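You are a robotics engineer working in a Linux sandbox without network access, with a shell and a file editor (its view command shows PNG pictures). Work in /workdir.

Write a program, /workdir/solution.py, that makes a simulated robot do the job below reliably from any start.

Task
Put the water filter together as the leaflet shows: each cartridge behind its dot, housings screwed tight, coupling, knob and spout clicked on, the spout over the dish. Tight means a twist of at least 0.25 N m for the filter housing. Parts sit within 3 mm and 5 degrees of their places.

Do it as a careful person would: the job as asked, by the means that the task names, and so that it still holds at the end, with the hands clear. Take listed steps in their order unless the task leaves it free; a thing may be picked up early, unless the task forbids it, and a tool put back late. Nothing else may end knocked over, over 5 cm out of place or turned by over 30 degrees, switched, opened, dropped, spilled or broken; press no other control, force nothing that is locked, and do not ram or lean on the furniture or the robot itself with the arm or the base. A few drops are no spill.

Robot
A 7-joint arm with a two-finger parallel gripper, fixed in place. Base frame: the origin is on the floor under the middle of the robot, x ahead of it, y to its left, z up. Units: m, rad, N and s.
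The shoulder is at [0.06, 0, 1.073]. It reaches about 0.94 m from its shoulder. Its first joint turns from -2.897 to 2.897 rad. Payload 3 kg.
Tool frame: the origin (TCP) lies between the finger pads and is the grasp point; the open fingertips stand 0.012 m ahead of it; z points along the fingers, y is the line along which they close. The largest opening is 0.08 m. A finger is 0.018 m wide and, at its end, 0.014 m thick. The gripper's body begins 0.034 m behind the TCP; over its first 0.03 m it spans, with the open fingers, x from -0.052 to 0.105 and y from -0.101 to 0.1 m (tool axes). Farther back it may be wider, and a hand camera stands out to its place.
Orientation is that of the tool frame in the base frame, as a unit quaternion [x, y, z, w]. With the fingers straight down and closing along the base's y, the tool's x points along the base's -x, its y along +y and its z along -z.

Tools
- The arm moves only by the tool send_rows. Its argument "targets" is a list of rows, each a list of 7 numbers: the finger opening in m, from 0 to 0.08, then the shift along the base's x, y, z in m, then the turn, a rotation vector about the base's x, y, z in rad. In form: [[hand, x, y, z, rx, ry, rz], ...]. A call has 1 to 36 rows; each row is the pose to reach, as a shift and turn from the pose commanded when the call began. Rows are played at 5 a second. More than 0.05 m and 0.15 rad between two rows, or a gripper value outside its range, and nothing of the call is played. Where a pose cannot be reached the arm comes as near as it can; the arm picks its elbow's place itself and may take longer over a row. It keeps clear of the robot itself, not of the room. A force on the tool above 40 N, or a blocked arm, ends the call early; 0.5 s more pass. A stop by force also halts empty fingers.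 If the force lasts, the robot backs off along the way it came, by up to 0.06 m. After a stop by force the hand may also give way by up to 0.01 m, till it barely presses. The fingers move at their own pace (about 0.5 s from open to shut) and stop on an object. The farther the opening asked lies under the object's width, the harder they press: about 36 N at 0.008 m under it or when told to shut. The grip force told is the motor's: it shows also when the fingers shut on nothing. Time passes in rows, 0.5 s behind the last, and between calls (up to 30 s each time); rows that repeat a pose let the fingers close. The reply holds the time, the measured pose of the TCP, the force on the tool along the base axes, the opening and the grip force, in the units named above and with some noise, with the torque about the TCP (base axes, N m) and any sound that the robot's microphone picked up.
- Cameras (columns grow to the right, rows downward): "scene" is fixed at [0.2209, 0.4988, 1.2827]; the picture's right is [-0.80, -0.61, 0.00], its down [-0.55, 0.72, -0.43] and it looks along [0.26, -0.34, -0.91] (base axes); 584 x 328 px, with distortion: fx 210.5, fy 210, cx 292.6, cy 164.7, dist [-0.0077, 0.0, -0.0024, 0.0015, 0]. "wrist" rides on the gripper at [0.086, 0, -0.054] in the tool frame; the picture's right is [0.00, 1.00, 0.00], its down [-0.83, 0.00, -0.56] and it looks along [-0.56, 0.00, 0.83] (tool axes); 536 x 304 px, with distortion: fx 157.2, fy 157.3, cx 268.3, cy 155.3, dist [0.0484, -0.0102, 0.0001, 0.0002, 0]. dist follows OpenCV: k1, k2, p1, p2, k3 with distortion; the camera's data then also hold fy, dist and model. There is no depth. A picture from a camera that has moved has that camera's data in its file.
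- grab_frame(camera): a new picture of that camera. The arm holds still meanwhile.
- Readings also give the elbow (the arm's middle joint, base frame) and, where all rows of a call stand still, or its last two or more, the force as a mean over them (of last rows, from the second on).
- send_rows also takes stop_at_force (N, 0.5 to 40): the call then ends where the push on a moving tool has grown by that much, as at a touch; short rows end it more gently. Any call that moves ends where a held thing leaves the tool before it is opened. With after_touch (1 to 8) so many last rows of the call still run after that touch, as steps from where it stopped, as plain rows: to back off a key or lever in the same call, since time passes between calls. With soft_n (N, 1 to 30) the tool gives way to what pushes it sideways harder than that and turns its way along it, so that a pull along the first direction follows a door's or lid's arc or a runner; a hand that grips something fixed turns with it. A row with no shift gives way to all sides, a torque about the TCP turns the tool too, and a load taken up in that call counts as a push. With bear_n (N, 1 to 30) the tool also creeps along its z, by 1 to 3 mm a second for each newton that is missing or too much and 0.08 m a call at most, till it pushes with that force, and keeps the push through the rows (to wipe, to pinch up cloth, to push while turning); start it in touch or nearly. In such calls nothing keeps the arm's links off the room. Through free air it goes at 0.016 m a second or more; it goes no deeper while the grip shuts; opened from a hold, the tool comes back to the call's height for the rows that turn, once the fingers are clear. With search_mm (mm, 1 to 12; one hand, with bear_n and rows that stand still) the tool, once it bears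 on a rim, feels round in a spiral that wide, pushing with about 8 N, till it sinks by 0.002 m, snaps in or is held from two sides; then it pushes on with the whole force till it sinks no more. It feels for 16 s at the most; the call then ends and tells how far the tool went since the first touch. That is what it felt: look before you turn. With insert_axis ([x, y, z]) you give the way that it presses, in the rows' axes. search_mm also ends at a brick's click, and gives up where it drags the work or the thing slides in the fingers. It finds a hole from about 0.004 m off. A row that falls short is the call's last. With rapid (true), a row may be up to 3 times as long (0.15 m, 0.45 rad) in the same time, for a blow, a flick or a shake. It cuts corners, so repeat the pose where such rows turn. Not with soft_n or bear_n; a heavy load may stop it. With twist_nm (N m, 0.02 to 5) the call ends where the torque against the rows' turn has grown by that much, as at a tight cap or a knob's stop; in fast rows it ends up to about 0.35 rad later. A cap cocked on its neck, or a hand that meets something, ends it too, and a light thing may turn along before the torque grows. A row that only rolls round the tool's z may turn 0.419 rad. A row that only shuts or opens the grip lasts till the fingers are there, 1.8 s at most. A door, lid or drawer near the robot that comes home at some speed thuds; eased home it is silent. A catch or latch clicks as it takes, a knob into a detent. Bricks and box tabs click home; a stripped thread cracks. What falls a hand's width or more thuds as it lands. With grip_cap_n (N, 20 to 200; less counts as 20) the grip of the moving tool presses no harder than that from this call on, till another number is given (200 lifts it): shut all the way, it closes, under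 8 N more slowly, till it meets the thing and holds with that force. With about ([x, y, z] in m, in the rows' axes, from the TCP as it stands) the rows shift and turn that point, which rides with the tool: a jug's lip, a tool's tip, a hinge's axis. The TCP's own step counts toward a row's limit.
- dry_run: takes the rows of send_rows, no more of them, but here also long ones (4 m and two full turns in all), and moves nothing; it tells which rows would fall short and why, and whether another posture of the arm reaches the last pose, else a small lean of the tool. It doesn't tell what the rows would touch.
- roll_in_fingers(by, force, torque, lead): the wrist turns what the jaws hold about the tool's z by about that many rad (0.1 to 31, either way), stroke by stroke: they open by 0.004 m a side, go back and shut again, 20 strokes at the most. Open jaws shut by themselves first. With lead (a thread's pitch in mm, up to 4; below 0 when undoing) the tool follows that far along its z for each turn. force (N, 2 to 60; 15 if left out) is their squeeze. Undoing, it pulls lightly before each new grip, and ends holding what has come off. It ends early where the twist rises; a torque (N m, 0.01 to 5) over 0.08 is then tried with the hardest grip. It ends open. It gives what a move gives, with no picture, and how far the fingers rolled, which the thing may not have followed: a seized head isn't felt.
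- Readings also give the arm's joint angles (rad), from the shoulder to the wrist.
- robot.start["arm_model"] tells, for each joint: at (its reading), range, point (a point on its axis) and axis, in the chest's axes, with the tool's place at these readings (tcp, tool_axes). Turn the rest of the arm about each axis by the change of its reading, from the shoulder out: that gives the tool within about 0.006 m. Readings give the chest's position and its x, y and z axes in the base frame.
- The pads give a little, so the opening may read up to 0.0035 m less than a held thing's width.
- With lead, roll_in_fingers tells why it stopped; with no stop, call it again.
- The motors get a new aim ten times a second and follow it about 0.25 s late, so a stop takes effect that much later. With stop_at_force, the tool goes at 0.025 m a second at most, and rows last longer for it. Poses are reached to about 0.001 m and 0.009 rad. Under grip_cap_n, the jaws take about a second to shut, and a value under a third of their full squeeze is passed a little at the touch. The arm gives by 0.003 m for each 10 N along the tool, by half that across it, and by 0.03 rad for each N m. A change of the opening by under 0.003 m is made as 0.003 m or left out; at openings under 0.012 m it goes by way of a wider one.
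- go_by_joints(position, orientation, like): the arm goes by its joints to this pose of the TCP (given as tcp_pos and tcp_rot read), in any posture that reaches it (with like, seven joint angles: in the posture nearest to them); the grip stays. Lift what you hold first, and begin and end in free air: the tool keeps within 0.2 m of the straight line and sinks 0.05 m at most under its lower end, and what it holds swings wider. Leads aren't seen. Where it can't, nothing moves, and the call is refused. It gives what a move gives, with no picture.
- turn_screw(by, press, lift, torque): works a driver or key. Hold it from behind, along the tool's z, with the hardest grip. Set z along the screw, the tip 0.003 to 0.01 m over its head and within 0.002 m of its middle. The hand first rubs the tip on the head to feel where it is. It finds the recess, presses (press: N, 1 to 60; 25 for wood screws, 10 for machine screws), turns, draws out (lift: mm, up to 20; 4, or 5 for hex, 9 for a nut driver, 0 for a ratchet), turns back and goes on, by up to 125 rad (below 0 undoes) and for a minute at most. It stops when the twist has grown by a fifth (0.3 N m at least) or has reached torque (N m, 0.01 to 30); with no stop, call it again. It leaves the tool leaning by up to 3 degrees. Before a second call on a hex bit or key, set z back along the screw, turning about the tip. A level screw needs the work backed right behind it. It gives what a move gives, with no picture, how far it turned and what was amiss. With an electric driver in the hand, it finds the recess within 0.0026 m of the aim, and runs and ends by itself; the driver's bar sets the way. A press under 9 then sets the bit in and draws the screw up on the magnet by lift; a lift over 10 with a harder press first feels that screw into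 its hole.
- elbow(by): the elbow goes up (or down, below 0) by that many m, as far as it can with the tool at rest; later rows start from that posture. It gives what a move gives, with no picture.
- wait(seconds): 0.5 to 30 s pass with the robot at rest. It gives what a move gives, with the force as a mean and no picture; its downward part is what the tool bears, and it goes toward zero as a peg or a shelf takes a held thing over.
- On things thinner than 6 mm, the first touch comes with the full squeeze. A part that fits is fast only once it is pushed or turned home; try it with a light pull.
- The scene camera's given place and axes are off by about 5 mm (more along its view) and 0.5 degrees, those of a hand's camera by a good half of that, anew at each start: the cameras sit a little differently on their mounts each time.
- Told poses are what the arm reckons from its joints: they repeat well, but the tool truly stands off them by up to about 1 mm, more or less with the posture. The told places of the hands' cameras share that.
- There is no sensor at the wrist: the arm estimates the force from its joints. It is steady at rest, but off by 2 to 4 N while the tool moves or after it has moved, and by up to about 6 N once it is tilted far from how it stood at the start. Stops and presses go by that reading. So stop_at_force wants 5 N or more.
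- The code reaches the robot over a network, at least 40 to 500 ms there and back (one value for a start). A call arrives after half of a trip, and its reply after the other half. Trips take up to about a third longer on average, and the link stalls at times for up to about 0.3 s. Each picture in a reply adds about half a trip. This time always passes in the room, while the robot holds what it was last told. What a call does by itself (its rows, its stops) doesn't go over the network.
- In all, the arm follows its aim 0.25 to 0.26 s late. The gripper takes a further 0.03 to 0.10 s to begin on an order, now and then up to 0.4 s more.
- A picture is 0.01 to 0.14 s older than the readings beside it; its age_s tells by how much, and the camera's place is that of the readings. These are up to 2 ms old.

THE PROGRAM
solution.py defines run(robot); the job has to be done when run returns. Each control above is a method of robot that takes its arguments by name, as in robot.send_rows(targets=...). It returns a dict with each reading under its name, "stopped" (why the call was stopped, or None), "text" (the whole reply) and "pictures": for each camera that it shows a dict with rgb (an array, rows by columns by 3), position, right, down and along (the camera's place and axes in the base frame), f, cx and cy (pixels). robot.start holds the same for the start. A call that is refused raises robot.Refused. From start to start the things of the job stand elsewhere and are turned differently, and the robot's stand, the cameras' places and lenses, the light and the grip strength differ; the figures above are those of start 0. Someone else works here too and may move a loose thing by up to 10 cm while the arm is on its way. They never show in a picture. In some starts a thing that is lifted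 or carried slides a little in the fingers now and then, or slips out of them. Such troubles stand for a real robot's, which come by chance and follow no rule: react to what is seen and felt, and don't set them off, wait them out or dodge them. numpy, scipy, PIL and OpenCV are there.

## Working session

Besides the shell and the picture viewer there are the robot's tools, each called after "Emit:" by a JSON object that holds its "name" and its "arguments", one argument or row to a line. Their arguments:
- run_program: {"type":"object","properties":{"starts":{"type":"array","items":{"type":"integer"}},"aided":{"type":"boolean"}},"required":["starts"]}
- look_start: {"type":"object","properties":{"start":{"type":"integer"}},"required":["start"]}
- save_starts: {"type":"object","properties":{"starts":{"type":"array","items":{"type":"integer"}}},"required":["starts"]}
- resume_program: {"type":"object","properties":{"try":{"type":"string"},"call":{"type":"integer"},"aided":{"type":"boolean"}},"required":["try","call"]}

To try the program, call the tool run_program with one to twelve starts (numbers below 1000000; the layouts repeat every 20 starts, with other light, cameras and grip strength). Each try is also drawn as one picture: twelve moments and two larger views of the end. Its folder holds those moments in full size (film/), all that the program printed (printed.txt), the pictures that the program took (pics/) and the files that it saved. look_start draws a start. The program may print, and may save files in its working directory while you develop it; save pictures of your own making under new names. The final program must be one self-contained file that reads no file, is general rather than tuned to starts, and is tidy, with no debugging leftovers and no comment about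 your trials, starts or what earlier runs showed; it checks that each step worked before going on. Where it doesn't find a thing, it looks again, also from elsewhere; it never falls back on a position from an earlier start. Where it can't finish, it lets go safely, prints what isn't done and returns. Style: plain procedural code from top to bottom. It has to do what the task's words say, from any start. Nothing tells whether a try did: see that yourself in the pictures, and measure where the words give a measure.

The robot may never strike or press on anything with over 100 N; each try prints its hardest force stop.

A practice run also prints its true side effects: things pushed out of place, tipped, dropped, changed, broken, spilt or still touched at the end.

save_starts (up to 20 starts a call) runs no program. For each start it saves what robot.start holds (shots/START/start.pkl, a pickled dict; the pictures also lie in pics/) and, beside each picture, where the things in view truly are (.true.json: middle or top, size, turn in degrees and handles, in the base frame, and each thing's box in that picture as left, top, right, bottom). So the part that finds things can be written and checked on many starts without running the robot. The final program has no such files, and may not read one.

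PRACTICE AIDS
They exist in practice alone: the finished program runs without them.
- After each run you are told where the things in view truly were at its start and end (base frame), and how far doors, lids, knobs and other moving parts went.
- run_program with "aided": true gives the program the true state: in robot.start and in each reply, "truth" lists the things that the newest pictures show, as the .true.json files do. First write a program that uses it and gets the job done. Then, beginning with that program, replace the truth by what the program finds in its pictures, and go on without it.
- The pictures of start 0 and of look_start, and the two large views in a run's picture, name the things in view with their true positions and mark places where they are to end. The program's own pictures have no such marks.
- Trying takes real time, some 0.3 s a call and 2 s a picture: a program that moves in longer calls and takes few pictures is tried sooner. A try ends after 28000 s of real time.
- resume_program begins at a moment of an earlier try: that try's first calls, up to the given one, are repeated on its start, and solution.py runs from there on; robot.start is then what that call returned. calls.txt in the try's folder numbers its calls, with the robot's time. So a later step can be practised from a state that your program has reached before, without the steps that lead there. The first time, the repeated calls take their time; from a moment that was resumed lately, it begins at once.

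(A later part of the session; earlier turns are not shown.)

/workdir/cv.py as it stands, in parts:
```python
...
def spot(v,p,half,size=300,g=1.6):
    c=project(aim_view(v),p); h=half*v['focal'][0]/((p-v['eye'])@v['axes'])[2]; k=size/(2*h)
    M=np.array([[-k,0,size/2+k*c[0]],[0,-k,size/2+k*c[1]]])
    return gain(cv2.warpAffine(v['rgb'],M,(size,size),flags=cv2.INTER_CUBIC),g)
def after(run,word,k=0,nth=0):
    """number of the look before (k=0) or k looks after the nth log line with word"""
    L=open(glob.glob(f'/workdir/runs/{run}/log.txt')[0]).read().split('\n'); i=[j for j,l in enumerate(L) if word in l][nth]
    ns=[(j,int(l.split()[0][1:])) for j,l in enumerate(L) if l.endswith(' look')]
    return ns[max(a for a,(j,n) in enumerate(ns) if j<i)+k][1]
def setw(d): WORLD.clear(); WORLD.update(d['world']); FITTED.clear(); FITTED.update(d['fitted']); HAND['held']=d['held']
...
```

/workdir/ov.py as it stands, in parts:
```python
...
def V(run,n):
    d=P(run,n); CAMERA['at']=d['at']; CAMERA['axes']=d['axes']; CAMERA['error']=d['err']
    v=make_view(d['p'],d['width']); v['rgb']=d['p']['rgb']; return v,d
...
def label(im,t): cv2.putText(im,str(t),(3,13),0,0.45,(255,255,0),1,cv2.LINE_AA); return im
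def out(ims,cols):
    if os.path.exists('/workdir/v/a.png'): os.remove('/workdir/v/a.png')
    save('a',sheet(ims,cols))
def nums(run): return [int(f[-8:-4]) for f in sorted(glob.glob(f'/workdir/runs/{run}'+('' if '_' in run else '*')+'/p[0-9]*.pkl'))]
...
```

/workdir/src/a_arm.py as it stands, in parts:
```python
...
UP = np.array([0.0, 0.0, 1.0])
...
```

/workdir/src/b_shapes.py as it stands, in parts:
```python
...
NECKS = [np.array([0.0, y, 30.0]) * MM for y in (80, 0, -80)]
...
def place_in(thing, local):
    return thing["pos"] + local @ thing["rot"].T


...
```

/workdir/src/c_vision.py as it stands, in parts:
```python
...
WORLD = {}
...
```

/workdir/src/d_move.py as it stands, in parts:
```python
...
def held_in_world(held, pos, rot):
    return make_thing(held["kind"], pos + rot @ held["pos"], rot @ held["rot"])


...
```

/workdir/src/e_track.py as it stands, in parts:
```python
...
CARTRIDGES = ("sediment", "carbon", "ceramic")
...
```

```bash
cd /workdir; cat src/e_track.py; cat ed.py sm.sh lg.sh; cat ov.py cv.py pv.py dv.py; ls
```

```text
# ---------------------------------------------------------------- keeping track of the things

FITTED = {}
CARTRIDGES = ("sediment", "carbon", "ceramic")
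# The likeness below which a thing doesn't count as seen.
FAINT = {"dish": 0.3, "grille": 0.23, "housing": 0.33, "spout": 0.38, "base": 0.27}


def seen(thing, score):
    return score > FAINT.get(thing["kind"], 0.4)


def assembly():
    """The base and the parts on it as one thing."""
    shape = dict(SHAPES["base"], tubes=list(SHAPES["base"]["tubes"]))
    for name, local in FITTED.items():
        x, y, z = local / MM
        shape["tubes"] += [(x, y, z + foot, z + top, *rest) for _, _, foot, top, *rest in shape_of(WORLD[name])["tubes"]]
    return dict(WORLD["base"], shape=shape)


def set_base(base):
    WORLD["base"] = make_thing("base", base["pos"], base["rot"])
    for name, local in FITTED.items():
        WORLD[name] = make_thing(WORLD[name]["kind"], place_in(base, local), base["rot"])


def hiders(view, *names):
    """What may stand in front of the named things in the view."""
    things = [thing for thing in others_than(*names) if thing["kind"] not in ("tray", "leaflet") and "lost" not in thing]
    return things + ([held_in_world(HAND["held"], view["tcp"], view["tool"])] if HAND["held"] else [])


def track_base(view, reach, *ignored):
    """Find the base anew in the view; gives how far it was from where it was thought to be."""
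    before, others = assembly(), hiders(view, "base", *FITTED, *ignored)
    base, score = locate([view], before, others, reach)
    debug("base", np.round((base["pos"] - before["pos"])[:2] * 1e3, 1), round(math.degrees(wrap(yaw_of(base) - yaw_of(before))), 2), round(score, 2))
    if not seen(base, score):
        turned = [dict(before, rot=turn(UP * angle) @ before["rot"]) for angle in np.arange(-0.4, 0.41, 0.08)]
        base, score = max((search([view], guess, others, 0.11) for guess in turned), key=lambda match: match[1])
        debug("BASE SEARCHED", base["pos"], score)
        if not seen(base, score):
            raise Trouble("the base isn't to be seen")
    set_base(base)
    return np.linalg.norm(place_in(base, SOCKET) - place_in(before, SOCKET)) + np.linalg.norm(base["pos"] - before["pos"])


def ground_under(thing):
    """The height at which the thing's foot stands at its place: on the table, on a tray or on a tray's rails."""
    for tray, parts in LAYOUT.items():
        local = (thing["pos"] - WORLD[tray]["pos"]) @ WORLD[tray]["rot"] / MM
        if np.abs(local[:2]).max() < 123:
            rests = [z for name, (x, y, z) in parts.items() if name.split()[0] == thing["kind"]
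                     and math.hypot(local[0] - x, (local[1] - y) * (0.3 if thing["kind"] == "seal" else 1)) < 15]
            return TABLE + TRAY_FLOOR + max(rests + [0]) * MM
    return TABLE


def track_part(views, name, reach):
    """Find a loose part anew, near its place or else round about; gives whether it was seen."""
    before, others = WORLD[name], hiders(views[0], name)
    thing, score = locate(views, before, nearby(others, before, views), reach)
    debug("part", name, np.round((thing["pos"] - before["pos"])[:2] * 1e3, 1), round(score, 2))
    if not seen(thing, score):
        thing, score = search(views, before, others, 0.11)
        thing = dict(thing, pos=np.r_[thing["pos"][:2], ground_under(thing)])
        thing, score = locate(views, thing, others, 0.01)
        debug("SEARCHED", name, np.round((thing["pos"] - before["pos"]) * 1e3, 1), round(score, 2))
        if not seen(thing, 0.9 * score):
            return False
    WORLD[name] = thing
    return True


def track_around(view, spot, *ignored):
    """Follow the loose parts near the spot, so that the hand keeps clear of any that were moved."""
    for name, thing in list(WORLD.items()):
        if (thing["kind"] in PAINT and name not in ("base", *FITTED, *ignored) and "lost" not in thing
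                and np.linalg.norm((thing["pos"] - spot)[:2]) < 0.26 and well_shown(view, name)):
            track_part([view], name, 0.004)


def well_shown(view, name):
    thing = WORLD[name]
    shown = len(seen_edges(view, thing, nearby(hiders(view, name), thing, [view]))[0])
    points = outline(thing, view["eye"])[0]
    return shown > 0.7 * (~covered(points, view["eye"], thing, -0.3)).sum()


def look_from(robot, pos, yaw, lean=0.0):
    """Take a picture from about this pose."""
    cloud = cloud_without()
    choices = [(spin, shift) for spin in (0, 0.3, -0.3) for shift in np.vstack([np.zeros(3), circle(0.06, 6), 0.06 * UP])]
    plan = plan_visit(np.array([pos + shift for _, shift in choices]), np.array([tool_down(yaw + spin, lean) for spin, _ in choices]),
                      np.array([abs(spin) + 10 * np.linalg.norm(shift) for spin, shift in choices]), 0.0, 0.08, cloud, HAND["held"])
    go_over(robot, plan, cloud)
    if np.linalg.norm(plan["hover"] - plan["top"]) > 0.001:
        go_down(robot, plan)
    return look(robot)


def bearing_of(pos):
    return math.atan2(pos[1] - ARM["point"][0, 1], pos[0] - ARM["point"][0, 0])


def survey(robot):
    """Find the base, the trays and the leaflet from high above."""
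    move(robot, np.r_[HAND["pos"][:2], 1.1])
    views = []
    for radius, lean, bearings in ((0.36, -0.15, (-0.45, 0.15, 0.75, 1.35)), (0.46, 0.0, (-1.2, -0.5, 0.2, 0.9, 1.6))):
        for bearing in sorted(bearings, reverse=bool(bearing_of(HAND["pos"]) > 0.45)):
            views.append(look_from(robot, ARM["point"][0] * [1, 1, 0] + radius * heading(bearing) + 1.1 * UP, bearing, lean))
        found = {"base": find_marks(views, "base", np.arange(0, 2 * math.pi, 0.05))}
        found.update({tray: find_marks(views, tray, yaw_of(found["base"][0]) + np.arange(-1, 1, 0.05)) for tray in LAYOUT})
        debug("marks", {name: round(score, 2) for name, (_, score) in found.items()})
        if all(score > 0.7 for _, score in found.values()):
            break
    for name, (thing, score) in found.items():
        if score < 0.62:
            raise Trouble(f"the {name} wasn't found")
        WORLD[name] = locate(views, thing, [])[0]
    set_leaflet(views)
    for tray in LAYOUT:
        lay_out(tray)
    return views


def set_leaflet(views):
    """Where the leaflet isn't made out, the room right behind the base is kept clear."""
    leaflet, score = find_leaflet(views, WORLD["base"])
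    debug("leaflet", score)
    WORLD["leaflet"] = leaflet if score > 0.8 else make_thing("leaflet", place_in(WORLD["base"], np.array([0.06, 0, 0])), WORLD["base"]["rot"])


def lay_out(tray):
    for name, local in LAYOUT[tray].items():
        lean = turn([0, -0.075 if name == "spout" else 0, 0])
        WORLD[name] = make_thing(name.split()[0], place_in(WORLD[tray], np.array(local) * MM) + TRAY_FLOOR * UP, WORLD[tray]["rot"] @ lean)


def study_base(robot, far_views):
    """Look at the base from several sides. That tells where the camera truly sits on the hand, and shows the dots."""
    views = []
    for local, spin, lean in (((-40, -15, 250), 0, 0.1), ((-40, -60, 230), -1.1, 0), ((-40, 30, 230), 1.1, 0),
                              ((-20, -60, 100), 0, 0), ((-70, 0, 110), 0, 0.25)):
        views.append(look_from(robot, place_in(WORLD["base"], np.array(local) * MM), yaw_of(WORLD["base"]) + spin, lean))
        track_base(views[-1], 0.012)
        views[-1]["base"] = WORLD["base"]["pos"]
    views = [view for view in views if np.linalg.norm(view["base"] - WORLD["base"]["pos"]) < 0.025]
    base, share = fit_thing(views, WORLD["base"], [], TURNING, reaches=(8, 6, 4, 3, 2, 1.5, 1.25), calibrate=True)
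    debug("camera", np.round(CAMERA["error"] * [1e3, 1e3, 1e3, 57.3, 57.3, 57.3], 2), share)
    set_base(base)
    set_leaflet([aim_view(view) for view in far_views[:4] + views[:3]])
    return views[-1]


def shade(view, points, white):
    """How much darker and how much more orange the points are than the white ones."""
    red, green, blue = np.log(np.median(sample(view["image"], project(view, points)), 0) + 8) \
        - np.log(np.median(sample(view["image"], project(view, white)), 0) + 8)
    return np.array([-(red + green + blue) / 3, red - blue])


def match_colours(shades):
    """Which cartridge each of three shades stands for: the most orange is ceramic, the darker of the others carbon."""
    debug("shades", np.round(np.array(shades, float), 2))
    ceramic = max(range(3), key=lambda i: shades[i][1])
    sediment, carbon = sorted(set(range(3)) - {ceramic}, key=lambda i: shades[i][0])
    return {"sediment": sediment, "carbon": carbon, "ceramic": ceramic}


def read_dots(view):
    """For each cartridge, the neck behind its dot."""
    base = WORLD["base"]
    middles = [dot.mean(0) for dot in DOTS]
    inner = [place_in(base, (middle + 0.4 * (dot - middle)) * MM) for dot, middle in zip(DOTS, middles)]
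    beside = [place_in(base, (middle + np.array([[0, -18, 0], [0, 18, 0]])) * MM) for middle in middles]
    return match_colours([shade(view, points, white) for points, white in zip(inner, beside)])


def study_tray(robot, tray, far_views):
    """Find the parts on a tray from close by."""
    middle = WORLD[tray]["pos"]
    facing = yaw_of(WORLD[tray])
    view = look_from(robot, np.r_[middle[:2] - 0.02 * heading(facing)[:2], 0.98], facing + wrap(bearing_of(middle) - facing) / 2, -0.1)
    WORLD[tray] = locate([view] + far_views, WORLD[tray], [])[0]
    lay_out(tray)
    laid = [WORLD[name]["pos"] for name in LAYOUT[tray]]
    if sum(track_part([view], name, 0.01) for name in LAYOUT[tray]) < 6:
        raise Trouble(f"the parts on the {tray} weren't found")
    WORLD[tray]["pos"] = WORLD[tray]["pos"] + np.median([WORLD[name]["pos"] - pos for name, pos in zip(LAYOUT[tray], laid)], 0)
    if "carbon" in LAYOUT[tray]:
        things = [WORLD[name] for name in CARTRIDGES]
        fronts = [thing["pos"] + 0.0175 * unit((view["eye"] - thing["pos"]) * [1, 1, 0]) for thing in things]
        shades = [shade(view, front + np.outer(np.linspace(0.025, 0.07, 9), UP), place_in(thing, CARTRIDGE_TOP[1] * MM))
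                  for front, thing in zip(fronts, things)]
        for name, i in match_colours(shades).items():
            WORLD[name] = dict(things[i], kind=name)
def sub(f,a,b):
    f='/workdir/src/'+f; s=open(f).read(); assert s.count(a)==1,(f,a,s.count(a)); open(f,'w').write(s.replace(a,b))
def between(f,a,b,new):
    f='/workdir/src/'+f; s=open(f).read(); i=s.index(a); j=s.index(b,i+1) if b else len(s); open(f,'w').write(s[:i]+new+s[j:])
#!/bin/bash
# summary of a run's log: debug lines only
f=$(ls -d runs/$1*)/log.txt
awk -v from="$2" 'BEGIN{on=(from=="")} index($0,"===== " from){on=1} on' $f | grep -v '^#.*' | grep -Ev "^    (${X:-part|travel|plan}) " | sed 's/^    //' | tr '\n' ';' | sed 's/=====/\n==/g' | cut -c1-${W:-900}; echo
#!/bin/bash
# usage: lg.sh run from to
f=$(ls -d runs/$1*)/log.txt
sed -n "${2:-1},${3:-9999}p" $f | sed -E 's/ \| stops so far[^|]*//; s/ q stops so far.*//; s/ q mean force: \[[^]]*\]//; s/ T\[[^]]*\]//; s/send_ //; s/the commanded pose is now the measured one//; s/\(the readings are from after the stop\)//' | grep -v ' look$' | cut -c1-${W:-210}
from dv import *
from pv import P
import os
def V(run,n):
    d=P(run,n); CAMERA['at']=d['at']; CAMERA['axes']=d['axes']; CAMERA['error']=d['err']
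    v=make_view(d['p'],d['width']); v['rgb']=d['p']['rgb']; return v,d
def crop(v,things,size=320,pad=8,g=1.3,dots=True):
    allp=[seen_edges(aim_view(v),t,[o for o in things if o is not t])[1] for t in things]
    uv=allp[0] if len(allp[0]) else np.array([[0,0],[535,303.]])
    c=(uv.min(0)+uv.max(0))/2; h=np.ptp(uv,axis=0).max()/2+pad; k=size/(2*h)
    M=np.array([[-k,0,size/2+k*c[0]],[0,-k,size/2+k*c[1]]])
    im=gain(cv2.warpAffine(v.get('rgb',v['image']),M,(size,size),flags=cv2.INTER_CUBIC),g)
    if dots:
        for u in np.vstack(allp): cv2.circle(im,tuple(np.round((M[:,:2]@u+M[:,2])*16).astype(int).tolist()),14,(0,255,0),-1,cv2.LINE_AA,4)
    return im
def label(im,t): cv2.putText(im,str(t),(3,13),0,0.45,(255,255,0),1,cv2.LINE_AA); return im
def out(ims,cols):
    if os.path.exists('/workdir/v/a.png'): os.remove('/workdir/v/a.png')
    save('a',sheet(ims,cols))
def nums(run): return [int(f[-8:-4]) for f in sorted(glob.glob(f'/workdir/runs/{run}'+('' if '_' in run else '*')+'/p[0-9]*.pkl'))]
def VS(run,sl=slice(None)): return [V(run,n)[0] for n in nums(run)[sl]]
from ov import *
def spot(v,p,half,size=300,g=1.6):
    c=project(aim_view(v),p); h=half*v['focal'][0]/((p-v['eye'])@v['axes'])[2]; k=size/(2*h)
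    M=np.array([[-k,0,size/2+k*c[0]],[0,-k,size/2+k*c[1]]])
    return gain(cv2.warpAffine(v['rgb'],M,(size,size),flags=cv2.INTER_CUBIC),g)
def after(run,word,k=0,nth=0):
    """number of the look before (k=0) or k looks after the nth log line with word"""
    L=open(glob.glob(f'/workdir/runs/{run}/log.txt')[0]).read().split('\n'); i=[j for j,l in enumerate(L) if word in l][nth]
    ns=[(j,int(l.split()[0][1:])) for j,l in enumerate(L) if l.endswith(' look')]
    return ns[max(a for a,(j,n) in enumerate(ns) if j<i)+k][1]
def setw(d): WORLD.clear(); WORLD.update(d['world']); FITTED.clear(); FITTED.update(d['fitted']); HAND['held']=d['held']
def tru(d,word,p=None): return [(t['centre'],t['tilt']) for t in d['truth'] or [] if word in t['name'] and (p is None or np.linalg.norm((t['centre']-p)[:2])<0.04)]
from tools import *
import sys
def P(run,n):
    d=pickle.load(open(glob.glob(f'/workdir/runs/{run}/p{n:04d}.pkl' if '_' in run else f'/workdir/runs/{run}*/p{n:04d}.pkl')[0],'rb')); d['p']['rgb']=cv2.imdecode(d['p']['rgb'],1); return d
def show(run,ns,k=1.2,cols=2,g=1.3,crop=None,name='a'):
    ims=[]
    for n in ns:
        im=P(run,n)['p']['rgb'][::-1,::-1]
        if crop: im=im[crop[1]:crop[3],crop[0]:crop[2]]
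        im=gain(up(np.ascontiguousarray(im),k),g); cv2.putText(im,str(n),(4,16),0,0.6,(255,255,0),2); ims.append(im)
    save(name,sheet(ims,cols))
if __name__=='__main__':
    import os
    if os.path.exists('/workdir/v/a.png'): os.remove('/workdir/v/a.png')
    run=sys.argv[1]; ns=[int(x) for x in sys.argv[2].split(',')]
    kw=eval('dict(%s)'%(sys.argv[3] if len(sys.argv)>3 else ''))
    show(run,ns,**kw)
from tools import *
import tools
for f in ('a_arm','b_shapes','c_vision','d_move','e_track','f_job'): exec(open(f'/workdir/src/{f}.py').read())
def overlay(view,things,k=3,g=1.3,pad=12,rgb=None,full=False):
    im=gain(up(view['image'] if rgb is None else rgb,k),g); allp=[]
    for t in things:
        pts,px,nn=seen_edges(aim_view(view),t,[o for o in things if o is not t]); allp.append(px)
        for u in px: cv2.circle(im,(int(round((u[0]+.5)*k-.5)),int(round((u[1]+.5)*k-.5))),0 if k<3 else 1,(0,255,0),-1)
    uv=np.vstack(allp)
    if len(uv) and not full:
        lo=np.maximum((uv.min(0)-pad)*k,0).astype(int); hi=((uv.max(0)+pad)*k).astype(int); im=im[lo[1]:hi[1],lo[0]:hi[0]]
    return np.ascontiguousarray(im[::-1,::-1])
def debug(*a): print('   ',*a)
__pycache__
body.py
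build.sh
bundle.pkl
bundle.py
consts.py
cv.py
dv.py
ed.py
exp1.py
exp2.py
fit0.py
fitshape.py
hx.py
lg.sh
lib0.py
ov.py
pics
pv.py
q.pkl
q2.pkl
runs
shots
sm.sh
solution.py
src
start0
t1.py
t10.py
t11.py
t2.py
t3.py
t4.py
t5.py
t6.py
t7.py
t8.py
t9.py
tools.py
v
```

```bash
cd /workdir; ls runs | tail -14; ./sm.sh 026_start9; ls runs/026_start9 | grep -v '^p0' ; cat tools.py | head -40
```

```text
022_start14
022_start3
022_start5
022_start7
022_start9
023_start0
024_start0
025_start0
026_start0
026_start11
026_start14
026_start3
026_start7
026_start9
marks {'base': 0.94, 'small tray': 0.99, 'big tray': 0.79};leaflet 1.929;base [-2.6, 2.9] -0.2 0.71;base [1.0, 5.2] 0.08 0.73;base [3.9, -8.2] 0.01 0.73;base [-3.9, 3.4] 0.05 0.65;base [-0.8, -0.6] -0.07 0.64;camera [2.25, 2.6, 2.74, -0.08, 0.28, -0.13] 0.663;leaflet 11.26;shades [[-0.18, 0.01], [1.35, -0.02], [0.45, 0.97]];shades [[0.35, -0.19], [1.3, -0.19], [0.65, 0.72]];layout 9 ('seal', 'spout');
== seal 1;grip [0.5, 0.3, -0.1] [0.0, 0.0, -0.0] 0.32 0.28 T[-1.1,-0.7,-0.0]0;held [-4.6, 0.1, 4.0] [0.0, 0.072, -0.0] 0.34 0.4 0.48 T[2.7,-1.0,-3.6]1;base [0.2, -0.2] 0.07 0.7;held [-0.0, 0.1, -0.1] [0.0, 0.0, -0.0] 0.68 0.48 0.48 T[3.1,-0.2,-3.3]0;base [-0.0, -0.1] -0.08 0.43;miss [-5.0, 1.1, -24.2] [-0.012, -0.068, 0.0];held [0.0, 0.1, 0.0] [-0.0, -0.0, -0.0] 0.66 0.48 0.49 T[3.3,-0.9,-3.6]4;base [0.1, 0.2] -0.01 0.48;miss [0.5, -0.3, -26.2] [0.001, -0.003, 0.0];seal gap 16.87;base [0.1, -0.1] -0.01 0.61;over seat seal 1 [0.0, -0.0, 1.8] 0.49 0.53;pressed seal 1 11.8;base [0.0, -0.1] 0.08 0.59;over seat seal 1 [0.0, 0.1, 3.8] 0.65 0.64;pressed seal 1 -1.1;base [-1.4, 0.5] -0.14 0.65;over seat seal 1 [-0.0, 0.0, 8.6] 0.29 0.3;TROUBLE the seal 1 doesn't sit in its place;
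== seal 1;SEARCHED seal 1 [-47.6, -111.4, 0.0] 0.26;SEARCHED seal 1 [-7.6, -95.5, 0.0] 0;SEARCHED seal 1 [-7.5, 44.6, 0.0] 0;SEARCHED seal 1 [10.0, 28.0, 0.0] 0;TROUBLE the seal 1 isn't to be found;
== seal 1;SEARCHED seal 1 [-49.4, -112.7, 0.0] 0.25;SEARCHED seal 1 [-10.4, -107.7, 0.0] 0;SEARCHED seal 1 [-9.8, 45.5, 0.0] 0;SEARCHED seal 1 [-11.5, 33.9, 0.0] 0;TROUBLE the seal 1 isn't to be found;
== seal 2;grip [-1.3, -0.0, 0.2] [0.0, -0.0, 0.0] 0.38 0.28 T[-0.0,1.4,-1.5]0;held [-4.6, -0.1, 3.8] [-0.0, 0.067, 0.0] 0.34 0.34 0.5 T[4.4,1.5,-5.0]0;base [0.8, -0.5] 0.12 0.7;held [-0.0, -0.0, -0.0] [0.0, 0.0, 0.0] 0.74 0.44 0.47 T[4.7,1.8,-5.0]0;base [0.3, 0.3] -0.01 0.5;miss [-3.6, 0.2, -23.8] [0.002, -0.059, 0.0];held [-0.0, -0.0, -0.0] [0.0, -0.0, 0.0] 0.74 0.45 0.46 T[4.5,1.9,-5.3]4;base [-0.1, 0.1] 0.01 0.52;miss [0.0, 0.4, -26.8] [-0.003, 0.007, 0.0];seal gap 16.99;base [0.1, -0.2] -0.05 0.56;over seat seal 2 [0.0, 0.0, 2.0] 0.41 0.52;pressed seal 2 7.5;base [-0.1, 0.3] 0.05 0.63;over seat seal 2 [-0.0, 0.1, 5.1] 0.61 0.69;pressed seal 2 -1;base [-0.9, -0.0] -0.05 0.63;over seat seal 2 [-0.0, 0.0, 9.4] 0.3 0.26;TROUBLE the seal 2 doesn't sit in its place;
== seal 2;SEARCHED seal 2 [16.0, 82.0, 0.0] 0;SEARCHED seal 2 [-59.9, -115.2, 0.0] 0;SEARCHED seal 2 [10.0, 73.0, 0.0] 0;SEARCHED seal 2 [13.0, 79.0, 0.0] 0;TROUBLE the seal 2 isn't to be found;
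== seal 2;SEARCHED seal 2 [-44.2, -92.9, 0.0] 0.28;SEARCHED seal 2 [-59.6, -114.6, 0.0] 0;SEARCHED seal 2 [10.0, 70.0, 0.0] 0;SEARCHED seal 2 [13.0, 82.0, 0.0] 0;TROUBLE the seal 2 isn't to be found;
== seal 3;grip [-0.4, 0.3, 0.1] [0.0, -0.0, -0.0] 0.27 0.29 T[-2.1,1.1,-0.8]1;held [-5.1, 0.1, 3.7] [-0.0, 0.058, 0.0] 0.34 0.31 0.48 T[3.8,1.5,-4.0]1;base [0.7, -0.5] 0 0.71;held [-0.0, 0.1, -0.1] [0.0, -0.0, -0.0] 0.79 0.46 0.46 T[3.0,0.6,-3.9]1;base [0.0, 0.6] 0.11 0.49;miss [-4.2, 1.0, -23.6] [-0.012, -0.055, 0.0];held [0.0, 0.1, 0.0] [-0.0, -0.0, 0.0] 0.76 0.47 0.46 T[3.1,1.0,-4.2]4;base [0.1, 0.1] -0.07 0.49;miss [-0.6, -0.4, -26.5] [0.003, 0.001, -0.0];seal gap 16.63;base [-0.1, -0.2] 0.02 0.54;over seat seal 3 [0.0, -0.0, 2.3] 0.5 0.57;pressed seal 3 8.9;base [0.2, -0.1] -0.04 0.51;over seat seal 3 [0.0, 0.1, 4.6] 0.52 0.67;pressed seal 3 -0.3;base [-1.1, -0.2] -0.02 0.58;over seat seal 3 [-0.0, 0.0, 9.3] 0.25 0.32;TROUBLE the seal 3 doesn't sit in its place;
== seal 3;SEARCHED seal 3 [-28.4, -14.9, 0.0] 0.25;SEARCHED seal 3 [-104.0, -55.9, 0.0] 0.17;SEARCHED seal 3 [-102.5, -54.2, 0.0] 0.19;SEARCHED seal 3 [13.0, 82.0, 0.0] 0;TROUBLE the seal 3 isn't to be found;
== seal 3;SEARCHED seal 3 [16.0, 82.0, 0.0] 0;SEARCHED seal 3 [-104.5, -56.2, 0.0] 0.14;SEARCHED seal 3 [-102.5, -54.2, 0.0] 0.2;SEARCHED seal 3 [13.0, 82.0, 0.0] 0;TROUBLE the seal 3 isn't to be found;
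== spout;grip [-1.2, 0.2, 0.0] [0.001, -0.0, -0.0] 0.74 0.35 ;held [-0.5, -0.1, -1.1] [0.001, -0.003, -0.0] 0.74 0.36 0.38 ;base [0.7, 0.3] 0.11 0.7;held [0.1, -0.1, 0.7] [0.001, 0.001, -0.0] 0.82 0.43 0.44 ;base [-0.6, -1.0] -0.14 0.69;miss [-1.8, 0.7, -24.3] [0.002, 0.002, 0.005];held [-0.3, -0.1, 0.7] [0.001, -0.002, -0.0] 0.76 0.41 0.4 ;base [0.3, -0.1] 0.07 0.67;miss [0.2, -0.3, -23.1] [0.001, 0.001, 0.006];gap 0.865;gap after push -0.0423 True;base [0.1, -0.1] 0.13 0.67;over seat spout [0.0, 0.2, 2.5] 0.59 0.51;pressed spout -3.1;base [0.1, 0.0] -0.08 0.67;over seat spout [-0.0, 0.1, 0.6] 0.6 0.56;

calls.txt
film
film.png
log.txt
pics
printed.txt
solution.py
import pickle, json, numpy as np, cv2, glob
def load(s): return pickle.load(open(f'/workdir/shots/{s}/start.pkl','rb'))
def truth(s):
    out=[]
    for c in ('scene','wrist'):
        for t in json.load(open(f'/workdir/shots/{s}/pics/000_{c}.true.json'))['things']:
            if not any(o['name']==t['name'] and o['centre']==t['centre'] for o in out): out.append(t)
    return out
def up(img,k): return cv2.resize(img,None,fx=k,fy=k,interpolation=cv2.INTER_CUBIC)
def sheet(imgs,cols):
    h=max(i.shape[0] for i in imgs); w=max(i.shape[1] for i in imgs)
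    rows=(len(imgs)+cols-1)//cols
    o=np.zeros((rows*h,cols*w,3),np.uint8)
    for k,i in enumerate(imgs):
        if i.ndim==2: i=np.dstack([i]*3)
        o[k//cols*h:k//cols*h+i.shape[0],k%cols*w:k%cols*w+i.shape[1]]=i
    return o
def save(n,rgb): cv2.imwrite('/workdir/v/'+n+'.png',rgb[...,::-1])
def K(p): return np.array([[p['f'],0,p['cx']],[0,p.get('fy',p['f']),p['cy']],[0,0,1.]])
def Rc(p): return np.array([p['right'],p['down'],p['along']],float)
def ray(p,uv):
    n=cv2.undistortPoints(np.array(uv,float).reshape(-1,1,2),K(p),np.array(p['dist'],float)).reshape(-1,2)
    return np.c_[n,np.ones(len(n))]@Rc(p)
def hit(p,uv,z):
    d=ray(p,uv); o=np.array(p['position'])
    return o+d*((z-o[2])/d[:,2])[:,None]
def proj(p,X):
    c=(np.asarray(X,float).reshape(-1,3)-p['position'])@Rc(p).T
    x=c[:,0]/c[:,2]; y=c[:,1]/c[:,2]; r=x*x+y*y; k1,k2,p1,p2,k3=p['dist']
    g=1+r*(k1+r*(k2+r*k3))
    return np.c_[(x*g+2*p1*x*y+p2*(r+2*x*x))*p['f']+p['cx'],(y*g+p1*(r+2*y*y)+2*p2*x*y)*p.get('fy',p['f'])+p['cy']]
def tri(obs):
    A=np.zeros((3,3)); b=np.zeros(3)
    for p,uv in obs:
        d=ray(p,[uv])[0]; d/=np.linalg.norm(d); M=np.eye(3)-np.outer(d,d); A+=M; b+=M@p['position']
    return np.linalg.solve(A,b)
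def rect(p,o,ex,ey,w,h):
    u,v=np.meshgrid(np.arange(w),np.arange(h))
    X=np.array(o)+u[...,None]*np.array(ex)+v[...,None]*np.array(ey)
    m=proj(p,X.reshape(-1,3)).reshape(h,w,2).astype(np.float32)
```

View /workdir/start0/pics/000_scene.png

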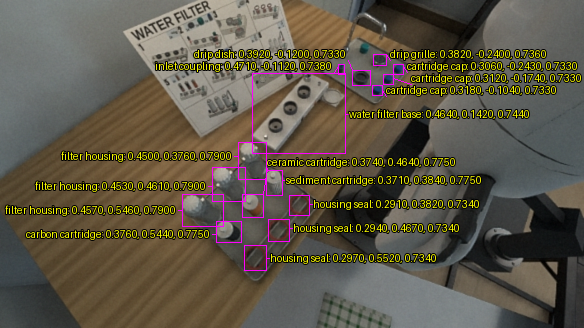

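```bash
cd /workdir; cat > t.py <<'E'
from cv import *
run='026_start9'
n=after(run,'grip',0,0)
ims=[]
for k in (n-0,):
    pass
ns=nums(run); i=ns.index(n)
for m in ns[i-2:i+1]:
    v,d=V(run,m); setw(d)
    p=WORLD['seal 1']['pos'] if 'seal 1' in WORLD else held_in_world(d['held'],v['tcp'],v['tool'])['pos']
    ims.append(label(spot(v,p,0.07,420),m))
out(ims,3)
E
python t.py
```

```text
(no output)
```

View /workdir/v/a.png

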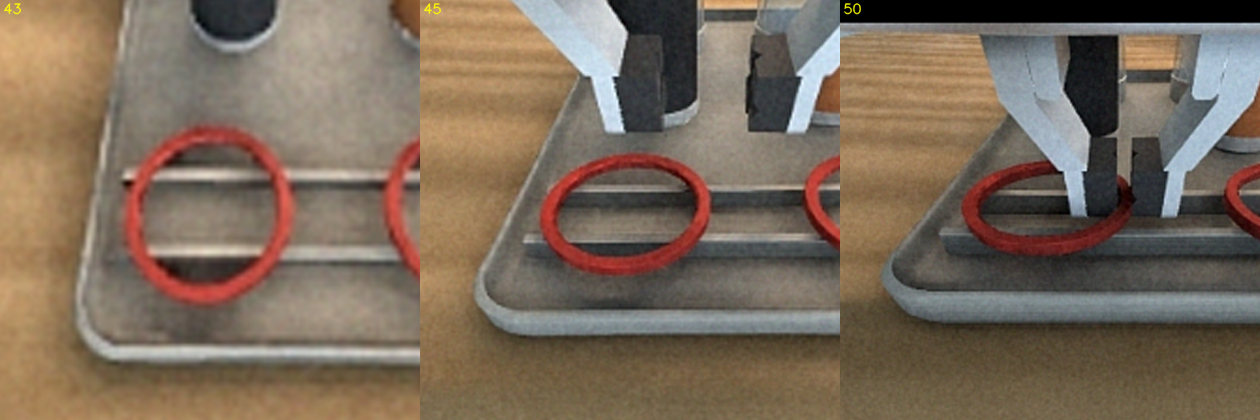

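```bash
cd /workdir; for r in 026_start0 026_start7 026_start14 026_start3; do f=runs/$r/log.txt; a=$(grep -n -E '===== (sediment|carbon|ceramic)' $f | head -1 | cut -d: -f1); b=$(awk -v a=$a 'NR>a && /^    gap/{print NR; exit}' $f); echo $r; W=170 ./lg.sh $r $((b-8)) $((b+1)) | grep -v '^    base'; done
```

```text
026_start0
#111  t191 p[0.4886, 0.2378, 0.8459] F[-1.2, -0.4, -2.3] w0.0347
    held [0.4, -0.2, 0.0] [0.002, 0.005, -0.0] 0.65 0.37 0.360
    miss [-0.1, 0.3, -21.3] [0.002, -0.001, 0.0]
#113  t193 p[0.4887, 0.2377, 0.8454] F[-2.5, 1.7, -3.0] w0.0347 q 
#114  t194 p[0.4882, 0.2385, 0.8438] F[-0.9, 1.2, -1.2] w0.0347 q 
#115 {'stop_at_force': 10} t197 p[0.4889, 0.2383, 0.8244] F[-1.9, 0.7, -1.3] w0.0347 q stopped in row 10: the force on the tool changed by as much as was asked; the comma
    gap -0.07638
#116  t199 p[0.4889, 0.2382, 0.8244] F[-1.8, 0.6, -1.8] w0.0557
026_start7
#111  t155 p[0.4308, 0.1741, 0.8451] F[1.0, 0.4, -0.5] w0.0348
    held [-0.0, 0.0, -0.0] [0.001, -0.0, -0.0] 0.95 0.48 0.461
    miss [1.1, 0.0, -21.7] [0.005, -0.003, 0.0]
#113  t156 p[0.4327, 0.1737, 0.8445] F[0.6, 0.2, -0.9] w0.0348 q 
#114  t158 p[0.4315, 0.1747, 0.8421] F[1.3, -0.2, -0.5] w0.0348 q 
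#115 {'stop_at_force': 10} t159 p[0.432, 0.1743, 0.8369] F[0.2, 0.5, 1.8] w0.0348 q stopped in row 4: the force on the tool changed by as much as was asked; the commanded
    gap 13.47
#116  t161 p[0.4312, 0.1738, 0.8454] F[0.5, 0.8, -1.5] w0.0348
026_start14
#112  t160 p[0.5782, 0.1536, 0.846] F[0.9, -1.0, -0.8] w0.0342
    held [0.1, 0.0, -0.0] [-0.001, 0.001, 0.0] 0.88 0.48 0.490
    miss [0.4, 0.0, -22.3] [-0.002, -0.004, 0.0]
#114  t162 p[0.578, 0.1536, 0.8443] F[1.0, -0.2, -1.2] w0.0342 q 
#115  t163 p[0.5785, 0.1538, 0.8429] F[0.2, -0.5, -0.6] w0.0342 q 
#116 {'stop_at_force': 10} t165 p[0.5786, 0.154, 0.8368] F[0.1, 0.4, 0.6] w0.0342 q stopped in row 5: the force on the tool changed by as much as was asked; the commanded
    gap 12.95
#117  t166 p[0.5783, 0.1539, 0.8459] F[0.2, -0.8, -0.6] w0.0342
026_start3
#110  t158 p[0.4051, 0.4959, 0.8451] F[0.5, 0.3, 0.8] w0.0347
    held [0.0, -0.0, 0.0] [0.0, 0.0, -0.0] 0.89 0.49 0.440
    miss [0.8, -0.6, -21.5] [0.001, -0.008, 0.0]
#112  t160 p[0.4058, 0.4954, 0.8442] F[1.0, 1.6, 1.7] w0.0347 q 
#113  t161 p[0.4046, 0.4953, 0.8431] F[1.1, 0.2, 0.6] w0.0347 q 
#114 {'stop_at_force': 10} t163 p[0.405, 0.4959, 0.834] F[1.9, 1.2, -3.7] w0.0347 q stopped in row 6: the force on the tool changed by as much as was asked; the commanded
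    gap 10.12
#115  t164 p[0.4049, 0.4957, 0.8475] F[1.6, -0.7, 0.0] w0.0347
```

```bash
cd /workdir; cat > t.py <<'E'
from cv import *
ims=[]
for run in ('026_start9','026_start0'):
    for m in nums(run)[7:9]:
        v,d=V(run,m); setw(d)
        ims.append(label(spot(v,place_in(WORLD['base'],NECKS[1]+0.008*UP),0.04,320),m))
out(ims,4)
E
python t.py
```

```text
(no output)
```

View /workdir/v/a.png

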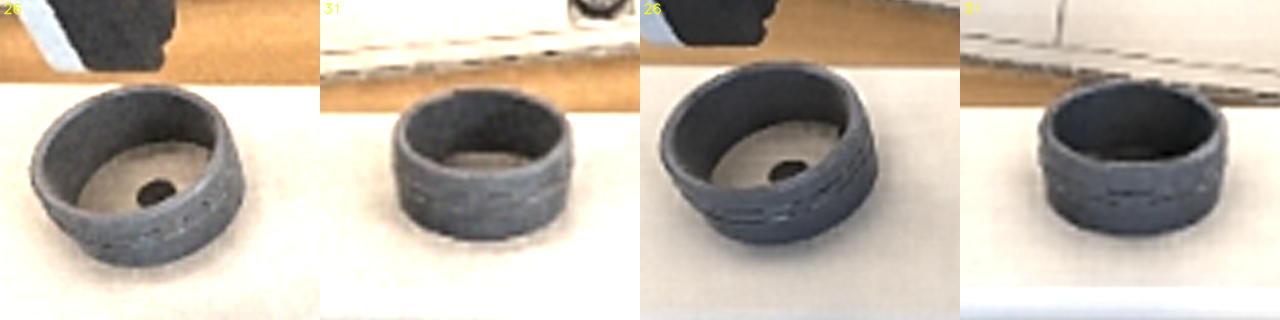

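```bash
cd /workdir; for r in 026_start7 026_start14 026_start3; do X='part|travel|plan|base' W=1500 ./sm.sh $r | grep -E '^== (sediment|carbon|ceramic)' | head -1; done
cat > t.py <<'E'
from cv import *
ims=[]
for run in ('026_start7','026_start14'):
    m=after(run,'    gap ',0,0)
    v,d=V(run,m); setw(d); t=held_in_world(d['held'],v['tcp'],v['tool'])
    ims.append(label(spot(v,t['pos'],0.035,320),m))
    ns=nums(run); 
    for k in ns:
        v,d=V(run,k)
        if d['held'] and d['held']['kind'] in CARTRIDGES: break
    k=ns[ns.index(k)-1]; v,d=V(run,k); setw(d)
    nm=min(CARTRIDGES,key=lambda n:np.linalg.norm((WORLD[n]['pos']-v['tcp'])[:2]))
    ims.append(label(spot(v,WORLD[nm]['pos']+0.01*UP,0.035,320),k))
out(ims,4)
E
python t.py
```

```text
== ceramic;grip [-1.0, 0.1, 0.2] [-0.0, -0.0, 0.0] 0.84 0.44 T[1.1,-1.1,-0.2]1;held [0.3, -0.2, -0.2] [0.002, 0.004, -0.0] 0.89 0.46 0.47 T[0.4,-0.1,0.1]0;held [-0.0, 0.0, -0.0] [0.001, -0.0, -0.0] 0.95 0.48 0.46 T[1.0,-0.2,-0.5]1;miss [1.1, 0.0, -21.7] [0.005, -0.003, 0.0];gap 13.47;held [-0.0, -0.1, -0.0] [0.001, -0.0, -0.0] 0.92 0.48 0.45 T[0.8,-0.9,-0.4]1;miss [-0.1, 0.3, -21.8] [0.008, -0.002, 0.0];gap 13.38;gap after search 6.102;held [-0.2, 0.0, -1.1] [-0.0, 0.001, 0.0] 0.49 0.38 0.44 T[1.4,0.2,0.1]2;miss [-6.6, -0.6, -21.4] [0.019, 0.017, -0.0];held [3.5, 0.4, -0.0] [-0.003, 0.043, 0.001] 0.48 0.37 0.47 T[0.3,-0.4,0.1]2;miss [3.9, 0.3, -21.2] [0.004, -0.046, 0.0];held [-0.0, 0.1, -0.0] [-0.001, -0.0, 0.0] 0.98 0.5 0.5 T[0.0,-0.3,0.1]0;miss [0.6, 0.5, -22.1] [0.004, -0.001, 0.0];gap 0.3307;over seat ceramic [-0.1, 0.4, -0.4] 0.76 0.5;
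== carbon;SEARCHED housing 1 [-55.1, 14.6, 0.0] 0.27;grip [-0.2, -0.2, 0.0] [-0.0, -0.0, 0.0] 0.85 0.49 T[-0.3,0.1,0.3]0;held [0.3, 0.0, -0.0] [-0.002, 0.004, 0.0] 0.83 0.47 0.48 T[-0.3,0.0,-0.6]0;held [0.1, 0.0, -0.0] [-0.001, 0.001, 0.0] 0.88 0.48 0.49 T[-0.6,-0.7,0.5]0;miss [0.4, 0.0, -22.3] [-0.002, -0.004, 0.0];gap 12.95;held [0.1, 0.0, -0.0] [-0.001, 0.001, 0.0] 0.89 0.49 0.49 T[-0.4,-0.0,-0.1]0;miss [-0.5, -0.1, -21.8] [0.001, 0.003, -0.0];gap 13.32;gap after search 6.622;held [0.4, -0.2, -0.2] [0.001, 0.005, -0.0] 0.84 0.48 0.49 T[-0.2,-0.1,-0.0]1;miss [-2.0, -1.4, -18.9] [-0.008, 0.007, 0.0];held [0.1, -0.0, 0.0] [0.0, 0.001, -0.0] 0.92 0.48 0.48 T[-0.2,-0.3,-0.5]0;miss [0.7, -0.2, -21.5] [-0.002, -0.006, 0.0];gap 12.81;gap after search 5.535;TROUBLE the part doesn't go into its seat;
== carbon;SEARCHED housing 1 [94.6, 50.3, -4.0] 0.31;grip [-0.7, 0.1, 0.1] [0.0, 0.0, -0.0] 0.94 0.5 T[-0.3,0.1,-0.1]0;held [0.4, 0.0, 0.0] [-0.0, 0.005, 0.0] 0.81 0.47 0.5 T[-0.8,-0.5,-0.4]0;held [0.0, -0.0, 0.0] [0.0, 0.0, -0.0] 0.89 0.49 0.44 T[-0.8,-0.7,-0.4]0;miss [0.8, -0.6, -21.5] [0.001, -0.008, 0.0];gap 10.12;held [-0.1, -0.0, 0.0] [0.0, -0.001, -0.0] 0.95 0.5 0.45 T[-1.3,-0.7,-0.0]1;miss [0.3, -0.5, -23.7] [-0.002, 0.005, 0.0];gap 11.12;gap after search 3.314;held [-1.2, 0.3, 0.1] [-0.002, -0.016, 0.0] 0.94 0.5 0.51 T[-1.5,-0.2,-0.4]1;miss [-0.9, 0.3, -22.3] [-0.011, 0.008, 0.0];gap 12.25;gap after search 6.054;TROUBLE the part doesn't go into its seat;
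```

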